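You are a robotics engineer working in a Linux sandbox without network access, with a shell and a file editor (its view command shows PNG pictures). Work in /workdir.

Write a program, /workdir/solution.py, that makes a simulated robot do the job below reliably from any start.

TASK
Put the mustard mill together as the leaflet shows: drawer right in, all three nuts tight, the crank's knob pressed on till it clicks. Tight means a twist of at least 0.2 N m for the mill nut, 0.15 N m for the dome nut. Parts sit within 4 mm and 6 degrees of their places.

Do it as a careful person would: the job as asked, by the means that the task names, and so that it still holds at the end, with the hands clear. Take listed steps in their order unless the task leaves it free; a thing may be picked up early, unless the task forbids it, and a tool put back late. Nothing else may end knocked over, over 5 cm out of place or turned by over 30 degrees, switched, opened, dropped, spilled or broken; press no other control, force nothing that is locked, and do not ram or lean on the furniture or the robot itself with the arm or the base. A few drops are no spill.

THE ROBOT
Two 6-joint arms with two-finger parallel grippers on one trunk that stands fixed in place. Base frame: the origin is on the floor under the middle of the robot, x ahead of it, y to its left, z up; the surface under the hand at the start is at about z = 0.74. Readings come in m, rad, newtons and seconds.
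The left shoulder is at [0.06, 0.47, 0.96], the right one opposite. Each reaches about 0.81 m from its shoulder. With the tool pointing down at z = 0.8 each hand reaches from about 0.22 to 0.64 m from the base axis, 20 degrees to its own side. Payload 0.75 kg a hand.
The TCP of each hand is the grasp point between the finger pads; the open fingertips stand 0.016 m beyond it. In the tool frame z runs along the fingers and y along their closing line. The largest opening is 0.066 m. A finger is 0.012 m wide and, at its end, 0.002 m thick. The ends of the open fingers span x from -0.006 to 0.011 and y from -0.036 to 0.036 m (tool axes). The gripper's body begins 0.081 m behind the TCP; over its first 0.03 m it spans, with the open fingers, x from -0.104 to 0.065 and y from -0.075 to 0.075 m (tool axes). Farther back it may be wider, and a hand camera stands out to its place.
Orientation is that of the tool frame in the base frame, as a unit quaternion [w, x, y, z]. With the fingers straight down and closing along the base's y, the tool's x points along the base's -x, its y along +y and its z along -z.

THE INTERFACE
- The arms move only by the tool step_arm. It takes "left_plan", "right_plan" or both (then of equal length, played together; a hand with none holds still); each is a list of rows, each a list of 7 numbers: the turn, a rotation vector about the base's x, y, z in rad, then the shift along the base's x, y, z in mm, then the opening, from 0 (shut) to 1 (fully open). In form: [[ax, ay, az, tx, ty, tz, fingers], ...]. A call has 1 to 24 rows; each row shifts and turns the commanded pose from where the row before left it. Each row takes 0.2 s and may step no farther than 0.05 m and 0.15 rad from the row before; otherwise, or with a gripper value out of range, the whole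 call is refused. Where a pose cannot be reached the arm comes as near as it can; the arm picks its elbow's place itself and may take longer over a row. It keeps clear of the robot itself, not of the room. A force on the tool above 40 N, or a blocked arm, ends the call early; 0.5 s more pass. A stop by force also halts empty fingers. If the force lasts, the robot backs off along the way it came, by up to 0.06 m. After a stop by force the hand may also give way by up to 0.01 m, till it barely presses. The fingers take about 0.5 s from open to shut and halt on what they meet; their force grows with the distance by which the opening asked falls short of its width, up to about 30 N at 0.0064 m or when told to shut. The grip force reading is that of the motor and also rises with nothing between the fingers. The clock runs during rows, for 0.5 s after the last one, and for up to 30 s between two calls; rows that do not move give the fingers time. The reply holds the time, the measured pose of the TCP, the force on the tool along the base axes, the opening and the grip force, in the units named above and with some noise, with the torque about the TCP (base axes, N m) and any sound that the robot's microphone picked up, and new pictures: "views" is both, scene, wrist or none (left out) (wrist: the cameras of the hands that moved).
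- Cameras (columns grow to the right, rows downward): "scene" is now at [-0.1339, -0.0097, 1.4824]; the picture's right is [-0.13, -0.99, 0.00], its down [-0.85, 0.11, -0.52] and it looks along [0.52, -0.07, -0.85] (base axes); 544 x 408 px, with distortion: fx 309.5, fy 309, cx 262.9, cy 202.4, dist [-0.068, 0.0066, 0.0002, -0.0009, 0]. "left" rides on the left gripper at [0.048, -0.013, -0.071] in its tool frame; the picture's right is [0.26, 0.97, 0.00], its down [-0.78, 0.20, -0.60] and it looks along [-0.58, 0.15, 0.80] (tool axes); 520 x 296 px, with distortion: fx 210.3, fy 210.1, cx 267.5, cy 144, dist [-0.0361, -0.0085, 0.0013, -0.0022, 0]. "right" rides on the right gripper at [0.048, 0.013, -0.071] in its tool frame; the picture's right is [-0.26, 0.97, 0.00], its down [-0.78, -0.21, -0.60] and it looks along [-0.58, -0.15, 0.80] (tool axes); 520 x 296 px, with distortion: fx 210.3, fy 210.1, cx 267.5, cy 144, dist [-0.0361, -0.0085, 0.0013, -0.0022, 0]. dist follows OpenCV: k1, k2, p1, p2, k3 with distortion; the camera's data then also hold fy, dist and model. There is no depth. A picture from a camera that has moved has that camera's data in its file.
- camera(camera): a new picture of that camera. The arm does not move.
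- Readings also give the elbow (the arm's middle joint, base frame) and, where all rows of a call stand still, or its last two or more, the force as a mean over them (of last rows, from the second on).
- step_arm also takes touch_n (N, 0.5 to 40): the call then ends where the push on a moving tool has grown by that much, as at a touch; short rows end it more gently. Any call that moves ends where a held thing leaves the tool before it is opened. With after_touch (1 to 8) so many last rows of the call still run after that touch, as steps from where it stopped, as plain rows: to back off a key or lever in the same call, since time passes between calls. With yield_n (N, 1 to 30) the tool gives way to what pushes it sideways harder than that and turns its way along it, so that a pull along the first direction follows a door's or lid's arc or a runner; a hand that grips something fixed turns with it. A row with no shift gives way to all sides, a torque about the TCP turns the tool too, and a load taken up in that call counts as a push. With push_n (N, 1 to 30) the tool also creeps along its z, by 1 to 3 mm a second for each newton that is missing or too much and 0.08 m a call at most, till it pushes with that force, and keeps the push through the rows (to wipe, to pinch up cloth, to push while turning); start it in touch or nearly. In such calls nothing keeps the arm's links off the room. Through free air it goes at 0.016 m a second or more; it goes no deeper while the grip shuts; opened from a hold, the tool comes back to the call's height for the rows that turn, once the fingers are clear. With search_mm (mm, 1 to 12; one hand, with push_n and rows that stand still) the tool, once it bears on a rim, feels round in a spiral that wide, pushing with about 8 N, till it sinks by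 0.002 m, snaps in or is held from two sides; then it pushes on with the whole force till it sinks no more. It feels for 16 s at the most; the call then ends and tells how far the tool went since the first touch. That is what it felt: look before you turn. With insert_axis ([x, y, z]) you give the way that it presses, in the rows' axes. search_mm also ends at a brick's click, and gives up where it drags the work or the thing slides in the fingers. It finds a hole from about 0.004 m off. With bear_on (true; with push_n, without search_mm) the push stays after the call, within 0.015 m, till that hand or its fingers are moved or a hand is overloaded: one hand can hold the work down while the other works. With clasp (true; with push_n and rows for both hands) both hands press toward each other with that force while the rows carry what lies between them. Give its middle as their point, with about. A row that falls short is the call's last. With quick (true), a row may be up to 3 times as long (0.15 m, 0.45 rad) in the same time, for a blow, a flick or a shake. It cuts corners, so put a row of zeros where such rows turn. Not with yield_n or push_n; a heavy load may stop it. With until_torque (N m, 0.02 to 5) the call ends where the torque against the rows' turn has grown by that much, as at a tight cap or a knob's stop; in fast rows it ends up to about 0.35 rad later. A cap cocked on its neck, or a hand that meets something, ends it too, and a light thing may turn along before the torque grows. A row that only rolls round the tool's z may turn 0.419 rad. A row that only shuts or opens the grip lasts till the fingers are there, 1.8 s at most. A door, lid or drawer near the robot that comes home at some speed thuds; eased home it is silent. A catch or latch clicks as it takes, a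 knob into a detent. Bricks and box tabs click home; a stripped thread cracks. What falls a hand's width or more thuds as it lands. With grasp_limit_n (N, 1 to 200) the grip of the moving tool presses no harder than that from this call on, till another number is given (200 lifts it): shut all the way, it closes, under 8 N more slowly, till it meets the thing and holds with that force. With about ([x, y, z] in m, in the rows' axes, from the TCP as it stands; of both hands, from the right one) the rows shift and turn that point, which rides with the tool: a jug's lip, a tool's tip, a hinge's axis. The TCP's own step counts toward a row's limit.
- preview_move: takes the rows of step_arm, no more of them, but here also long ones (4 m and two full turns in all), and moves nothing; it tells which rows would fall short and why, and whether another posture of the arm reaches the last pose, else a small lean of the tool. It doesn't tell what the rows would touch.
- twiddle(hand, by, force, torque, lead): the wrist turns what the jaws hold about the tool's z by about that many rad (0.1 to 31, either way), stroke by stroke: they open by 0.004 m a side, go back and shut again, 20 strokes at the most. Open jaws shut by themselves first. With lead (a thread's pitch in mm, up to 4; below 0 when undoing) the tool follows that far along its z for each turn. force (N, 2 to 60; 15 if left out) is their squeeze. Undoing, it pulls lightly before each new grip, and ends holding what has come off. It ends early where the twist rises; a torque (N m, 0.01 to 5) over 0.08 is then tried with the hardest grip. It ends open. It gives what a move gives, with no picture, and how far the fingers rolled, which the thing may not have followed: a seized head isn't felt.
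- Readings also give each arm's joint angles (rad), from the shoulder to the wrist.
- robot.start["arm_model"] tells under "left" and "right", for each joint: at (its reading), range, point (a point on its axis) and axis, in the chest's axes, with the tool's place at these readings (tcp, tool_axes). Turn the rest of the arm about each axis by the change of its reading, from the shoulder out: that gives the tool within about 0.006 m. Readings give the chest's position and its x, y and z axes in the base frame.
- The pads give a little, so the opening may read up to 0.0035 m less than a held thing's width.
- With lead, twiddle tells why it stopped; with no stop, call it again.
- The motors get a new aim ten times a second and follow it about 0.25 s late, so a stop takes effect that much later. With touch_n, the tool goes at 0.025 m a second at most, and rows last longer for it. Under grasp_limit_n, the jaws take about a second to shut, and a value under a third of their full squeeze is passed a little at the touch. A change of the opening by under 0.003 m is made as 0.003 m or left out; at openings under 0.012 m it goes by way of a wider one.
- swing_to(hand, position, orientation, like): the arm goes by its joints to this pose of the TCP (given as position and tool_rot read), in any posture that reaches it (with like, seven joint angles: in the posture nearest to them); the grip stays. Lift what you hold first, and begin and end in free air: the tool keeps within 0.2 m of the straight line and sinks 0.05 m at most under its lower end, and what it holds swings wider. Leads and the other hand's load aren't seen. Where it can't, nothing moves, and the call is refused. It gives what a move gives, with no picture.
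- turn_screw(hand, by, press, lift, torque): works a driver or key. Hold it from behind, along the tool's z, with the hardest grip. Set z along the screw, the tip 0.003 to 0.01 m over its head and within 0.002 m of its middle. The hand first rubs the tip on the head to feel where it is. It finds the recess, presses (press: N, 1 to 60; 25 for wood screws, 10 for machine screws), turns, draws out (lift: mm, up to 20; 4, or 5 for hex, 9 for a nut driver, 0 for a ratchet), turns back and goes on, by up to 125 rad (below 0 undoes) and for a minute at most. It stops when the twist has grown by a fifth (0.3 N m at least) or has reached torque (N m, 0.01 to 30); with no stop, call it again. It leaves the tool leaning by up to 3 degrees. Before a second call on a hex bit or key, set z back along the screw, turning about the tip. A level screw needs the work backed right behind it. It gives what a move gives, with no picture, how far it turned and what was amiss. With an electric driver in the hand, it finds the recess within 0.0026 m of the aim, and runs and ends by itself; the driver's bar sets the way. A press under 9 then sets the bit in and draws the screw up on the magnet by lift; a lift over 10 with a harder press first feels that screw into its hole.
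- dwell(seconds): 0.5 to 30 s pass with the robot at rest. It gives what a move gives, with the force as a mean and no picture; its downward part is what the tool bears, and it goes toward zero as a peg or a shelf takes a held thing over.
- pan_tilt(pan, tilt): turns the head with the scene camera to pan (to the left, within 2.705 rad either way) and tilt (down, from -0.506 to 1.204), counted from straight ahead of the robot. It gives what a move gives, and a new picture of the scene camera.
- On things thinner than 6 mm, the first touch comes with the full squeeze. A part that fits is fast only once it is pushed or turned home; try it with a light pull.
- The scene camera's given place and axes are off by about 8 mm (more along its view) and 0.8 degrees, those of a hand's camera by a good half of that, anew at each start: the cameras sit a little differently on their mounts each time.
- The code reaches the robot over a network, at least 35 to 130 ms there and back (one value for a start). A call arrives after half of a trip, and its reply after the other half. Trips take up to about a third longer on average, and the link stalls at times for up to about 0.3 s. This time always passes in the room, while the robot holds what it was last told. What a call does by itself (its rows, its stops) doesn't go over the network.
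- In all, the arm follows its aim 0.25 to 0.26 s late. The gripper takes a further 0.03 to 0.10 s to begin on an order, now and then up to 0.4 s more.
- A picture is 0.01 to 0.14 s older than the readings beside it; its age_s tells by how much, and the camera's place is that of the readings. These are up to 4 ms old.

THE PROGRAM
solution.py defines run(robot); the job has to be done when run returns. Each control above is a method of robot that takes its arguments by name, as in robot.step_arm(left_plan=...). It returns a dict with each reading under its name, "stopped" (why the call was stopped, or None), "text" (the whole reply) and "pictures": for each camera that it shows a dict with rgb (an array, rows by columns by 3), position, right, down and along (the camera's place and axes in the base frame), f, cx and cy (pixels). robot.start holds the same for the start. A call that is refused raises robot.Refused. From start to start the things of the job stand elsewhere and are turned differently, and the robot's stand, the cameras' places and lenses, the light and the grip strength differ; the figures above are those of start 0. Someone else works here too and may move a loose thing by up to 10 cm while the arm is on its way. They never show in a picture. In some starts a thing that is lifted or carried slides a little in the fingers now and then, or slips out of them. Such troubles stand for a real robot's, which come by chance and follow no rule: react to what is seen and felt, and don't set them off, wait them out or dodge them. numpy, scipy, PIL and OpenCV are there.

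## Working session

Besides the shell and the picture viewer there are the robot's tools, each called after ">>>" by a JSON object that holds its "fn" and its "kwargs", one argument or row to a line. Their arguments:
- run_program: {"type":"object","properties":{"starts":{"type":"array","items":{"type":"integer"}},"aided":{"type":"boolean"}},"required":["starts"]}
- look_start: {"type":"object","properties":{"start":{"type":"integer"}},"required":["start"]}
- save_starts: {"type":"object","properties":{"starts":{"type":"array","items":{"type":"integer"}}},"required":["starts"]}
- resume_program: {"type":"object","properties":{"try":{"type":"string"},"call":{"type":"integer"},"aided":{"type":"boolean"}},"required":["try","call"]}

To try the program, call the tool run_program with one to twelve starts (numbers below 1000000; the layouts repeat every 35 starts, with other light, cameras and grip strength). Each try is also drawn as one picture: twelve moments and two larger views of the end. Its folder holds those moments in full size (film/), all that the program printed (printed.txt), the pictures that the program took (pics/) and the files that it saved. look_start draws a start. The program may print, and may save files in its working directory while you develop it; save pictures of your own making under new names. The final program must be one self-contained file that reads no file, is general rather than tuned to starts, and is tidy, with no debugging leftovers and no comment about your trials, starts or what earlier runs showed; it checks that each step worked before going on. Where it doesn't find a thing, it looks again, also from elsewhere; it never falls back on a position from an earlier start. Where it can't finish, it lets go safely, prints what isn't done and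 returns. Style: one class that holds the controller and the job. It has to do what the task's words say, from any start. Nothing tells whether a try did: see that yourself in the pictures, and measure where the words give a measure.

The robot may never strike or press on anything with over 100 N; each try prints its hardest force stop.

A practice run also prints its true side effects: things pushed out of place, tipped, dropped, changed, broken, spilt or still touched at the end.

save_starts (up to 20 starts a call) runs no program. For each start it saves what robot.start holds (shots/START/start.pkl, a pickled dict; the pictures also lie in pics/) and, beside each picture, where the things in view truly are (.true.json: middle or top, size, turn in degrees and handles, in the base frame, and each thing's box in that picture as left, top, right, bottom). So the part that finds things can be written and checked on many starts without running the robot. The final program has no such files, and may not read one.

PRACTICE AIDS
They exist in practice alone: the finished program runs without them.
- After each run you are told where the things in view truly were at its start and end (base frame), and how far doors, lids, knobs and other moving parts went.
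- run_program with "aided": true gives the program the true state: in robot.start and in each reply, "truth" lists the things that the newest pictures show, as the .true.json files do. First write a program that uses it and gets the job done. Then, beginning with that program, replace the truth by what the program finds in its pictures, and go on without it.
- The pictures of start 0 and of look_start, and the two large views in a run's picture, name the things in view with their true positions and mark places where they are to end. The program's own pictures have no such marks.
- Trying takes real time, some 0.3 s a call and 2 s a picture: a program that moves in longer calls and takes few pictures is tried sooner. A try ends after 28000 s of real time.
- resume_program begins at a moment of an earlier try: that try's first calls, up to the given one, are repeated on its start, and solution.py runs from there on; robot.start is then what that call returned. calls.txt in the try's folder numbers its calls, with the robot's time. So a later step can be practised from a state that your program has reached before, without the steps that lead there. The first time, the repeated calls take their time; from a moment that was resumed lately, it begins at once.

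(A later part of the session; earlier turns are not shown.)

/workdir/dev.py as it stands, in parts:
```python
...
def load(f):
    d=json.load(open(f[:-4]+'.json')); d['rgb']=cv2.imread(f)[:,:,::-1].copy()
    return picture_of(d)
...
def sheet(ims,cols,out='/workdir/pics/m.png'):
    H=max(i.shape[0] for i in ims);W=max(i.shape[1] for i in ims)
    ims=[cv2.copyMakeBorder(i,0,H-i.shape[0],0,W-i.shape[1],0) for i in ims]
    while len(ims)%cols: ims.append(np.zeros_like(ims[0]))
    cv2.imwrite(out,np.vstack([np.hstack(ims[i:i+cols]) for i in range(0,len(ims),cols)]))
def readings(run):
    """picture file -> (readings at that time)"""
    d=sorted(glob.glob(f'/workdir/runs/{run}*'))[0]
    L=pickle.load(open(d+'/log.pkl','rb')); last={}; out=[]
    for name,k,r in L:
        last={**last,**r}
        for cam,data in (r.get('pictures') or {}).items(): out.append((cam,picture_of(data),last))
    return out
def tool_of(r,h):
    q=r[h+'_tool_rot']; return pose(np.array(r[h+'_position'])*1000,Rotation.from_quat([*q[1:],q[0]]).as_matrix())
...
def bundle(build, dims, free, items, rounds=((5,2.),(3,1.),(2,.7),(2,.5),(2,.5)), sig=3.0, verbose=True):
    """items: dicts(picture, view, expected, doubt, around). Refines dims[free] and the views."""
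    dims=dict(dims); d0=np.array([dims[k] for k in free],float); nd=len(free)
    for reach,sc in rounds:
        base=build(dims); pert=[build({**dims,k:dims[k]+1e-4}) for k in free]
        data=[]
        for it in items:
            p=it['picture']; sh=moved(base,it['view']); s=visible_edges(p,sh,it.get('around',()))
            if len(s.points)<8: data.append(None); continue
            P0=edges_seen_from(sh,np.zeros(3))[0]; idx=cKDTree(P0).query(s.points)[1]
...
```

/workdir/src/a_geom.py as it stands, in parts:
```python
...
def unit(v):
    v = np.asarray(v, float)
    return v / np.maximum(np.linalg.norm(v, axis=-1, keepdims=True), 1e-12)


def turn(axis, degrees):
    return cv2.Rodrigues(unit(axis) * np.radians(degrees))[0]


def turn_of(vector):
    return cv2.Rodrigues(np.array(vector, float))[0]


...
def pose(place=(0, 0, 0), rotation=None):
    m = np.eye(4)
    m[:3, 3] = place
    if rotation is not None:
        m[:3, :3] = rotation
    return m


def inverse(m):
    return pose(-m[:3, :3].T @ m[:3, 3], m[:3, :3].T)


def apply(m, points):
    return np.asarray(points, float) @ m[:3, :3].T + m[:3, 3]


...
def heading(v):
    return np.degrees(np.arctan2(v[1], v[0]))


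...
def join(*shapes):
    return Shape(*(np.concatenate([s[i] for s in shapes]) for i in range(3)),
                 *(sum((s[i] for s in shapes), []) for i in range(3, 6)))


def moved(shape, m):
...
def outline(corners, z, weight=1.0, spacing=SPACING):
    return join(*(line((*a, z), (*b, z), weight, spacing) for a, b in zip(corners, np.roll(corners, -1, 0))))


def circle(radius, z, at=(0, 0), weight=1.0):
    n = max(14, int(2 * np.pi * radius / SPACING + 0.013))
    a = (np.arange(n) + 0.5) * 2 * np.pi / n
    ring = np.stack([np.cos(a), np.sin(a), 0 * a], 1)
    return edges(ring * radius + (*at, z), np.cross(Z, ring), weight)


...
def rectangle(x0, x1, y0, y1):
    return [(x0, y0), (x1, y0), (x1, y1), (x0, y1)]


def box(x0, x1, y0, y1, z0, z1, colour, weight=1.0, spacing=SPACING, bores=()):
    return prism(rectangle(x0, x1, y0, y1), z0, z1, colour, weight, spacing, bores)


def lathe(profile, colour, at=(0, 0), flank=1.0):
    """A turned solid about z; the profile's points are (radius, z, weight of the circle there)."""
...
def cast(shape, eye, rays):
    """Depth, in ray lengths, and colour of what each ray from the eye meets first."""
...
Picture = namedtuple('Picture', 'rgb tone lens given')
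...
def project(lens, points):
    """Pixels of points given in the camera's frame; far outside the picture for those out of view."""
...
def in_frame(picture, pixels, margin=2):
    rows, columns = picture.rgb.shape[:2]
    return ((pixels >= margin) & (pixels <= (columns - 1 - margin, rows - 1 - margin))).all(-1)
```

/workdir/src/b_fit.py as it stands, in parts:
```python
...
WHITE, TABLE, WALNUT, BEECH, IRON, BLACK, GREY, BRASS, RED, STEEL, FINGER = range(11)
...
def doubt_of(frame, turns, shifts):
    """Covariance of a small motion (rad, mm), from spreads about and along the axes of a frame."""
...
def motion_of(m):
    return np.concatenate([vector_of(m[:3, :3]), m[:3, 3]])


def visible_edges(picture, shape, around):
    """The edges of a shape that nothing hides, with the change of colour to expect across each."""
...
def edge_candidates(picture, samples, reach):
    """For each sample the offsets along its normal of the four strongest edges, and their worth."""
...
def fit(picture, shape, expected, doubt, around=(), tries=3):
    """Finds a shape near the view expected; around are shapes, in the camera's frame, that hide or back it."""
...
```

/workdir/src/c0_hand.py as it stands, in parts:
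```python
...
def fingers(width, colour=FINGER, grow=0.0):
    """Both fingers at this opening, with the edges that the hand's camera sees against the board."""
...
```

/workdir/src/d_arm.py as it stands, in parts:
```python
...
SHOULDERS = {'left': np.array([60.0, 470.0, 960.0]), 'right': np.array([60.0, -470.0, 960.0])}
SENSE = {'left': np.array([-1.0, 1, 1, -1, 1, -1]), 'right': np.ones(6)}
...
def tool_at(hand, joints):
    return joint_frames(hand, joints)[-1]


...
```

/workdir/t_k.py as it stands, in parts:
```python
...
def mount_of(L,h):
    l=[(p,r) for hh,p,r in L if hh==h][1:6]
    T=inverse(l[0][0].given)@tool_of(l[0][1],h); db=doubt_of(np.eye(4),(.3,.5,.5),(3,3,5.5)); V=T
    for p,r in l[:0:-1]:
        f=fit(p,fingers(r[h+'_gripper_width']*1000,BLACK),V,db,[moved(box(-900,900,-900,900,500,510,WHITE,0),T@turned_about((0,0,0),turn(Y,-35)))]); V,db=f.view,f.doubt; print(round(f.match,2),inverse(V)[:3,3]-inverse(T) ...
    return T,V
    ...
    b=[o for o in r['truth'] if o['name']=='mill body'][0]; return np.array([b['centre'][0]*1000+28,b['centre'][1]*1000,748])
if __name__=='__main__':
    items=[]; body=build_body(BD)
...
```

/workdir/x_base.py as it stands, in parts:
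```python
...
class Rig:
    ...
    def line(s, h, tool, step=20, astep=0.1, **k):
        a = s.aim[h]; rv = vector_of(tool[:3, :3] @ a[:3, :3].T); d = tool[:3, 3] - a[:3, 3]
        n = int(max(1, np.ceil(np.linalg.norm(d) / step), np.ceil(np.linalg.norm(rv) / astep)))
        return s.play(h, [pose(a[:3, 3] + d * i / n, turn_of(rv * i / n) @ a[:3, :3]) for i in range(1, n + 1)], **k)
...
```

```bash
cd /workdir && sed -i 's/(3,3,5.5)); V=T/(3,3,7)); V=T/' t_k.py && python3 t_k.py | grep -o '0.[0-9]* \[[^]]*\] 011.*' && cat > t_p.py <<'EOF'
exec(open('dev.py').read())
items=pickle.load(open('body_items.pkl','rb')); out=[]
for run in sorted({i['run'] for i in items}):
  L=readings(run); truth=L[0][2]['truth']
  for h in SHOULDERS:
    its=[i for i in items if (i['run'],i['h'])==(run,h)]; V=its[0]['V']
    def cam(v,r):
        q=np.delete(r[h+'_joint angles'],2)*SENSE[h]
        return tool_of(r,h)@inverse(tool_at(h,q))@tool_at(h,q+v[:6])@pose(v[9:12],turn_of(v[6:9]))@inverse(V)
    def res(v):
        m=np.array([motion_of(inverse(cam(v,i['r']))@i['W']@inverse(i['view'])) for i in its])
        return np.concatenate([(m*(170,170,170,1,1,1)).ravel(),v[:6]/.04,v[6:9]/.005,v[9:]/.7])
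    v=least_squares(res,np.zeros(12),x_scale='jac').x
    for hh,p,r in L:
        if hh!=h or r.get('tag') in (None,'fingers'): continue
        out.append(dict(picture=tuple(p),cam=cam(v,r),V=V,h=h,run=run,tag=r['tag'],truth=truth,W=its[0]['W']))
pickle.dump(out,open('part_items.pkl','wb'))
EOF
python3 t_p.py; cat >> dev.py <<'EOF'
def part_views(name,maxd=200):
    out=[]
    for it in pickle.load(open('/workdir/part_items.pkl','rb')):
        p=Picture(*it['picture'])
        for o in it['truth']:
            if o['name']!=name: continue
            c=apply(inverse(it['cam']),np.array(o['centre'])*1000); px=project(p.lens,c); d=np.linalg.norm(c)
            ar=[moved(fingers(66,grow=1),it['V'])]
            if d<maxd and c[2]>0 and in_frame(p,px,20) and cast(ar[0],np.zeros(3),c[None])[1][0]<0:
                out.append({**it,'picture':p,'o':o,'d':d,'around':ar})
    return sorted(out,key=lambda i:i['d'])
def upright(it,half,size=380,gamma=.7,pts=None,cols=None):
    c=np.array(it['o']['centre'])*1000; e=it['cam'][:3,3]; f=unit(c-e); r=unit(np.cross(f,Z)); dn=np.cross(f,r)
    g=(np.arange(size)+.5)/size*2*half-half
    P=c+g[None,:,None]*r+g[:,None,None]*dn
    px=project(it['picture'].lens,apply(inverse(it['cam']),P)).astype(np.float32)
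    im=cv2.remap((255*(it['picture'].rgb[:,:,::-1]/255)**gamma).astype(np.uint8),px,None,cv2.INTER_CUBIC)
    if pts is not None:
        for i,q in enumerate(apply(it['cam'],pts)-e):
            q=q/(q@f)*np.linalg.norm(c-e); u=((np.array([q@r,q@dn])+half)/2/half*size-.5)*16
            cv2.circle(im,(int(u[0]),int(u[1])),17,tuple(map(int,cols[i])),-1,cv2.LINE_AA,4)
    cv2.putText(im,f"el{np.degrees(np.arcsin(-f[2])):.0f} d{it['d']:.0f} az{heading(f):.0f} y{it['o']['yaw']:.0f} t{it['o']['tilt']}",(4,14),0,0.45,(255,0,0),1,cv2.LINE_AA)
    return im
EOF
cat > t_v.py <<'EOF'
exec(open('dev.py').read())
ims=[]
for name,half in (('mill nut',20),('dome nut',20),('crank knob',26),('black pillar',36),('grinding ring',36)):
    L=part_views(name,135); L.sort(key=lambda i:(i['cam'][2,3]-748)/i['d'])
    ims+=[upright(L[int(k)],half,300) for k in np.linspace(0,len(L)-1,5)]
sheet(ims,5)
EOF
python3 t_v.py
```

```text
0.91 [-5.37 -2.38 10.56] 011_start2 right [-5.37 -2.38 10.56]
0.76 [ 2.61  0.89 -7.73] 011_start2 left [ 2.61  0.89 -7.73]
0.91 [-4.37 -2.04  4.44] 011_start4 right [-4.37 -2.04  4.44]
0.86 [-0.24  2.67  0.07] 011_start4 left [-0.24  2.67  0.07]
0.91 [ 5.75  0.37 -9.23] 011_start7 right [ 5.75  0.37 -9.23]
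0.88 [-1.67 -4.18  0.54] 011_start7 left [-1.67 -4.18  0.54]
0.88 [ 1.76  0.86 -7.09] 011_start20 right [ 1.76  0.86 -7.09]
0.82 [ 1.8   2.74 -1.96] 011_start20 left [ 1.8   2.74 -1.96]
```

View /workdir/pics/m.png

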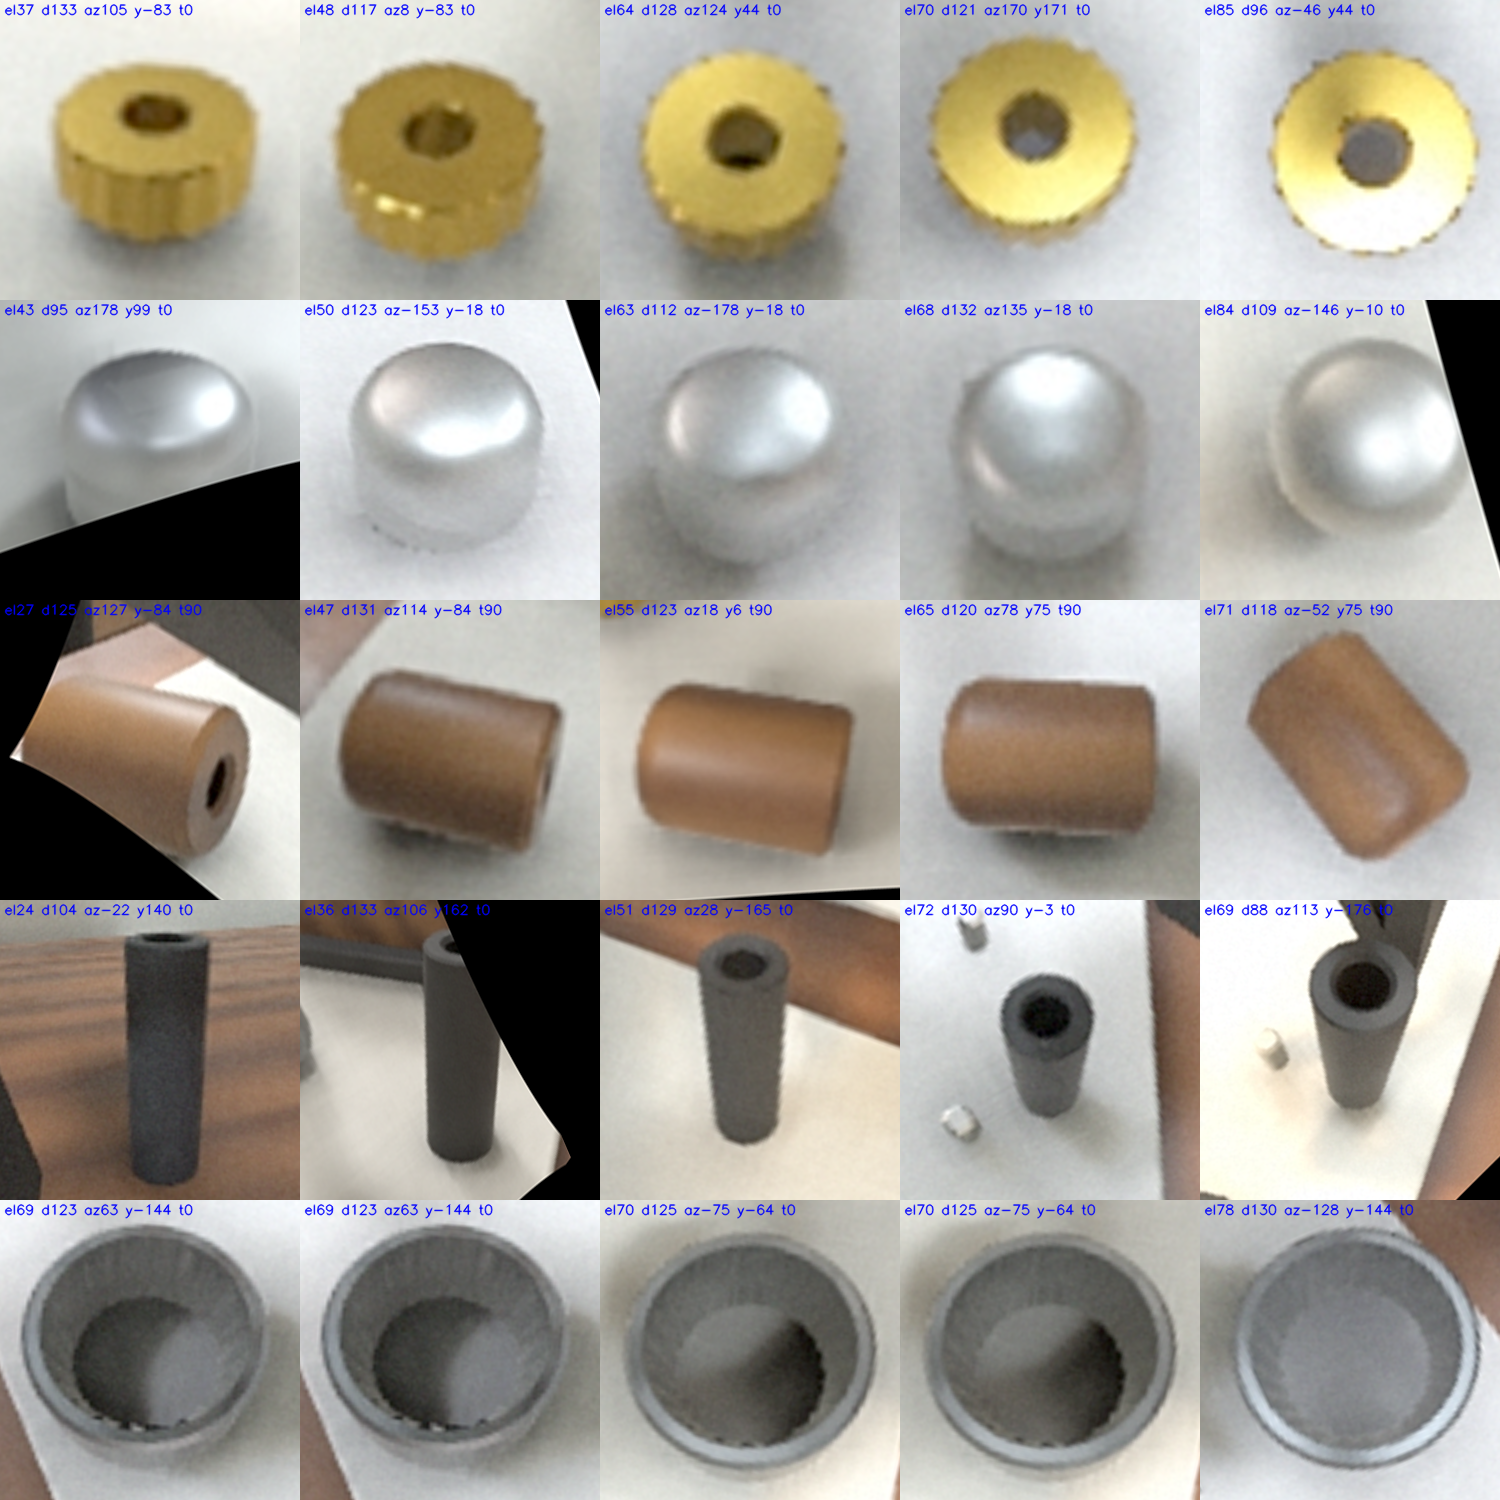

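```bash
cd /workdir && cat > t_v.py <<'EOF'
exec(open('dev.py').read())
ims=[]
for name,half,md in (('grinding cone',70,190),('brass hopper',52,170),('mill bridge',74,190),('red crank',58,170),('mill drawer',70,190)):
    L=part_views(name,md); L.sort(key=lambda i:(i['cam'][2,3]-748)/i['d'])
    ims+=[upright(L[int(k)],half,400) for k in np.linspace(0,len(L)-1,4)]
sheet(ims,4)
EOF
python3 t_v.py
```

```text
(no output)
```

View /workdir/pics/m.png

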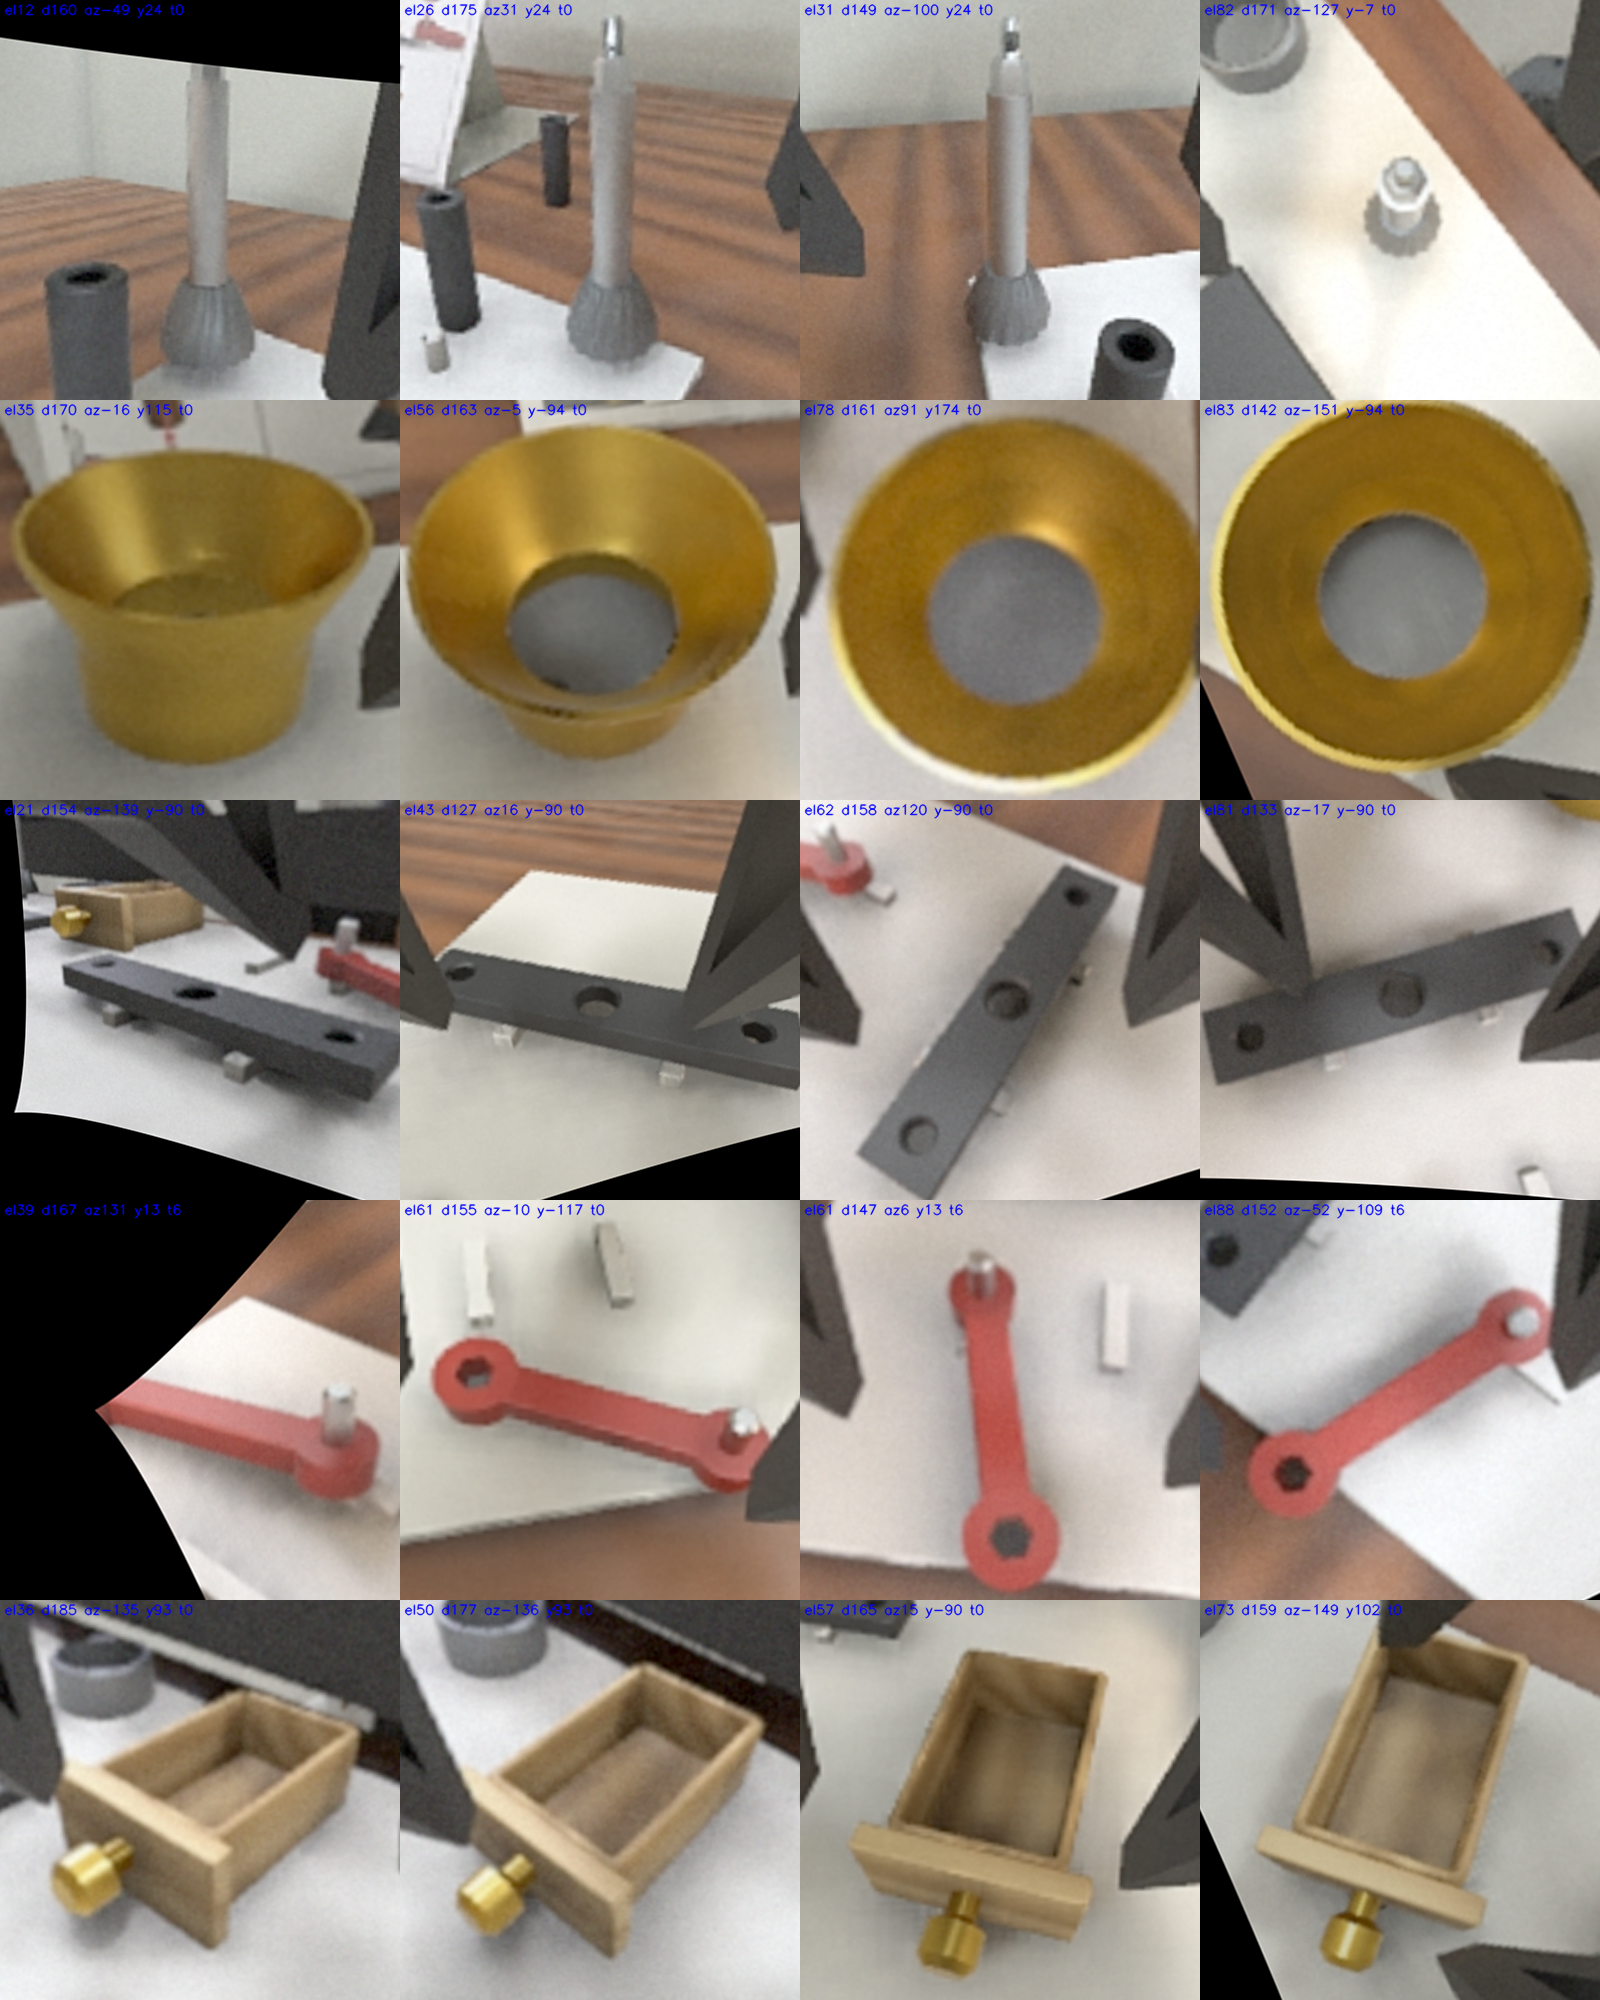

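```bash
cd /workdir && cat > t_m.py <<'EOF'
exec(open('dev.py').read())
def hexagon(r,a0=0): return [(r*np.cos(a),r*np.sin(a)) for a in np.radians(a0+60*np.arange(6))]
M={}
def nut(d): return lathe([(d['ri'],0,.5),(d['r']-.6,0,1),(d['r'],.7,0),(d['r'],d['h']-.7,0),(d['r']-.6,d['h'],1),(d['ri'],d['h'],1),(d['ri'],0,0)],BRASS)
M['mill nut']=(nut,dict(r=13,h=14,ri=4.4),(0,0,7),0,20)
def dome(d): return lathe([(4,0,0),(d['r'],0,1),(d['r'],d['h1'],0),(d['r2'],d['h2'],0),(d['r3'],d['h3'],1),(0,d['h'],0)],STEEL)
M['dome nut']=(dome,dict(r=13,h1=13,r2=12,h2=16.3,r3=9.5,h3=18.2,h=19),(0,0,9.5),0,20)
def knob(d): return lathe([(0,16,0),(d['ri']-1,16,0),(d['ri'],0,1),(d['r1'],0,1),(d['r'],d['h0'],0),(d['r'],d['h1'],0),(d['r2'],d['h2'],0),(d['r3'],d['h'],1),(0,d['h'],0)],WALNUT)
M['crank knob']=(knob,dict(ri=5,r1=11.3,r=13,h0=1.8,h1=29,r2=11.8,h2=32,r3=9,h=34),(0,0,17),0,26)
def pillar(d): return lathe([(d['ri'],0,1),(d['r'],0,1),(d['r'],d['h'],1),(d['ri'],d['h'],1),(d['ri'],0,0)],BLACK)
M['black pillar']=(pillar,dict(r=9,ri=5,h=58),(0,0,29),0,36)
def ring(d): return lathe([(d['rb'],0,1),(d['r0'],0,1),(d['r'],1.5,0),(d['r'],d['h1'],1),(d['r1'],d['h'],.5),(d['ri'],d['h'],1),(d['rb'],d['hb'],1),(d['rb'],0,0)],GREY)
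M['grinding ring']=(ring,dict(rb=19,r0=26,r=27,h1=24.5,r1=25.5,h=26,ri=23.5,hb=4),(0,0,13),0,36)
def cone(d): return join(lathe([(0,0,0),(3,0,0),(3,d['h0'],0),(d['r0'],d['h0'],1),(d['r'],d['h1'],1),(d['r2'],d['h2'],1),(0,d['h2'],0)],GREY),
   lathe([(d['rs'],d['h2'],1),(d['rs'],d['h3'],1),(d['rh'],d['h3'],0),(d['rh'],d['h4'],.5),(d['rt'],d['h4'],0),(d['rt'],d['h']-1,0),(d['rt']-1,d['h'],1),(0,d['h'],0)],STEEL))
M['grinding cone']=(cone,dict(h0=3,r0=16,r=17.3,h1=6,r2=10,h2=28,rs=7,h3=99,rh=5.5,h4=109,rt=3.8,h=123),(0,0,61.5),0,70)
def hopper(d): return lathe([(28,0,0),(d['r0'],0,1),(d['r1'],d['h1'],0),(d['r'],d['h2'],1),(d['r3'],d['h'],.5),(d['r4'],d['h'],1),(d['rn'],d['hn'],1),(d['rn'],d['hm'],1),(28,d['hm'],0),(28,0,0)],BRASS)
M['brass hopper']=(hopper,dict(r0=31,r1=31,h1=22,r=41.5,h2=48,r3=41,h=50,r4=38.5,rn=22,hn=18,hm=10),(0,0,25),0,52)
def bridge(d):
    holes=[(0,0,d['rc']),(d['s'],0,d['ri']),(-d['s'],0,d['ri'])]
    return join(box(-d['l'],d['l'],-d['w'],d['w'],0,d['h'],IRON,bores=holes),*[circle(r,z,(x,y)) for x,y,r in holes for z in (0,d['h'])])
M['mill bridge']=(bridge,dict(l=68,w=13,h=10,rc=7.8,s=55,ri=4.8),(0,0,5),0,74)
def crank(d):
    h=d['h']
    return join(lathe([(6,0,0),(d['r'],0,1),(d['r'],h,1),(6,h,0),(6,0,0)],RED),outline(hexagon(d['rh'],A0),h,spacing=1.2),
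      lathe([(0,d['z0'],0),(d['r2'],d['z0'],1),(d['r2'],d['h2'],1),(0,d['h2'],0)],RED,at=(d['L'],0)),
      lathe([(d['rp'],d['h2'],.5),(d['rp'],d['hp']-1,0),(d['rp']-1,d['hp'],1),(0,d['hp'],0)],STEEL,at=(d['L'],0)),
      box(11,d['L']-7,-d['w'],d['w'],d['za'],d['ha'],RED,0),*[line((13,y,z),(d['L']-9,y,z)) for y in (-d['w'],d['w']) for z in (d['za'],d['ha'])])
A0=0
M['red crank']=(crank,dict(h=10,r=14,rh=6.3,z0=0,r2=11,h2=10,L=76,rp=4,hp=26,w=7,za=0,ha=10),(36.5,0,13),0,58)
def drawer(d):
    w,L,h,t=d['w'],d['L'],d['h'],d['t']
    walls=[box(0,L,-w,-w+t,0,h,BEECH,0),box(0,L,w-t,w,0,h,BEECH,0),box(L-t,L,-w,w,0,h,BEECH,0),box(0,d['tf'],-w,w,0,h,BEECH,0),box(0,L,-w,w,0,4,BEECH,0)]
    ed=[outline(rectangle(0,L,-w,w),z) for z in (0,h)]+[outline(rectangle(d['tf'],L-t,-w+t,w-t),h)]+[line((L,y,0),(L,y,h)) for y in (-w,w)]
    k=lathe([(d['rk'],0,.5),(d['rk'],d['k1'],0),(d['rK'],d['k2'],1),(d['rK'],d['k3'],0),(d['rK']-2,d['k4'],1),(0,d['k4'],0)],BRASS)
    return join(*walls,*ed,box(-d['p'],0,-d['pw'],d['pw'],d['p0'],d['ph'],BEECH),moved(k,pose((-d['p'],0,d['kz']),turn(Y,-90))))
M['mill drawer']=(drawer,dict(w=27,L=86,h=32,t=4,tf=3,rk=4,k1=10,rK=8,k2=11,k3=21,k4=23,p=7,pw=35,p0=0,ph=36,kz=18),(28,0,18),90,70)
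def run_part(name,maxd=210,free=None):
    build,d,c,dy,half=M[name]; items=[]; L=part_views(name,maxd)
    for it in L:
        o=it['o']; R=turn(Z,o['yaw']+dy); opts=[R]
        if o['tilt']==90: opts=[R@turn(X,90),R@turn(X,-90)]
        elif o['tilt']: opts=[R@turn(Y,-o['tilt'])]
        best=None
        for R in opts:
            W=pose(np.array(o['centre'])*1000,R)@pose(-np.array(c)); ex=inverse(it['cam'])@W
            db=doubt_of(ex@pose(c),.6,.9); ar=it['around']+[moved(box(-225,85,-380,380,-8,-.3,WHITE,0),inverse(it['cam'])@it['W'])]
            f=fit(it['picture'],build(d),ex,db,ar)
            if best is None or f.match>best[0].match: best=(f,ex,db,ar)
        items.append({**it,'view':best[0].view,'expected':best[1],'doubt':best[2],'around':best[3]})
    print(name,len(items)); d=bundle(build,d,free or list(d),items,sig=1.5,rounds=((4,1.6),(3,1.),(2,.7),(2,.5),(2,.5),(2,.5)))
    items=sorted(items[:max(8,len(items)//2)],key=lambda i:(i['cam'][2,3]-748)/i['d']); ims=[]
    for k in np.linspace(0,len(items)-1,4):
        it=items[int(k)]; s=visible_edges(it['picture'],moved(build(d),it['view']),it['around'])
        pl,w=edge_candidates(it['picture'],s,2); f=(np.minimum(2*w,1)*np.exp(-.5*(pl/.8)**2)).max(1)
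        ims.append(upright(it,half,380,pts=s.points,cols=[(0,255*min(1,2*a),255*min(1,2-2*a)) for a in f]))
    return ims
if __name__=='__main__':
    sheet(sum((run_part(n) for n in M if any(a in n for a in sys.argv[1:])),[]),4)
EOF
python3 t_m.py nut knob pillar ring | cut -c1-260
```

```text
mill nut 68
r=13.29(0.02) h=10.93(0.04) ri=4.33(0.02)
match [0.75 0.72 0.79 0.78 0.78 0.77 0.83 0.77 0.81 0.77 0.74 0.7  0.7  0.63 0.7  0.8  0.81 0.82 0.75 0.7  0.82 0.75 0.8  0.7  0.72 0.81 0.74 0.77 0.73 0.8  0.7  0.83 0.73 0.68 0.75 0.68 0.84 0.82 0.73
 0.74 0.85 0.75 0.68 0.82 0.76 0.8  0.8  0.8  0.75 0.81 0.78 0.76 0.79 0.76 0.87 0.72 0.81 0.81 0.77 0.82 0.79 0.82 0.82 0.76 0.8  0.8  0.79 0.7 ]
dome nut 35
r=12.98(0.03) h1=12.79(1.39) r2=11.52(0.81) h2=16.09(1.39) r3=10.24(0.03) h3=17.22(0.07) h=19.00(1.50)
match [0.67 0.49 0.6  0.6  0.5  0.57 0.61 0.67 0.77 0.67 0.64 0.67 0.79 0.53 0.64 0.88 0.74 0.69 0.73 0.77 0.75 0.6  0.72 0.79 0.8  0.81 0.75 0.76 0.83 0.76 0.78 0.86 0.84 0.76 0.79]
crank knob 33
ri=4.91(0.08) r1=11.46(0.05) r=12.56(0.02) h0=1.83(0.27) h1=28.89(1.32) r2=11.46(0.64) h2=31.80(0.45) r3=8.17(0.07) h=33.84(0.07)
match [0.79 0.9  0.93 0.85 0.85 0.79 0.79 0.91 0.87 0.61 0.92 0.82 0.94 0.74 0.95 0.89 0.95 0.55 0.87 0.85 0.69 0.81 0.67 0.87 0.68 0.7  0.93 0.98 0.8  0.63 0.77 0.89 0.87]
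black pillar 52
r=8.73(0.01) ri=4.30(0.02) h=56.98(0.09)
match [0.88 0.76 0.85 0.86 0.93 0.89 0.85 0.89 0.88 0.92 0.67 0.86 0.92 0.96 0.85 0.85 0.82 0.81 0.84 0.78 0.82 0.89 0.87 0.92 0.86 0.86 0.91 0.81 0.89 0.81 0.85 0.92 0.79 0.91 0.91 0.79 0.87 0.86 0.93
 0.86 0.88 0.8  0.89 0.88 0.82 0.97 0.91 0.83 0.9  0.95 0.9  0.77]
grinding ring 20
rb=19.47(0.04) r0=27.23(0.05) r=27.19(0.04) h1=23.19(0.07) r1=25.84(0.04) h=25.02(0.06) ri=22.99(0.04) hb=0.09(0.08)
match [0.69 0.77 0.77 0.86 0.73 0.65 0.82 0.67 0.7  0.79 0.83 0.75 0.8  0.81 0.87 0.93 0.79 0.76 0.72 0.83]
```

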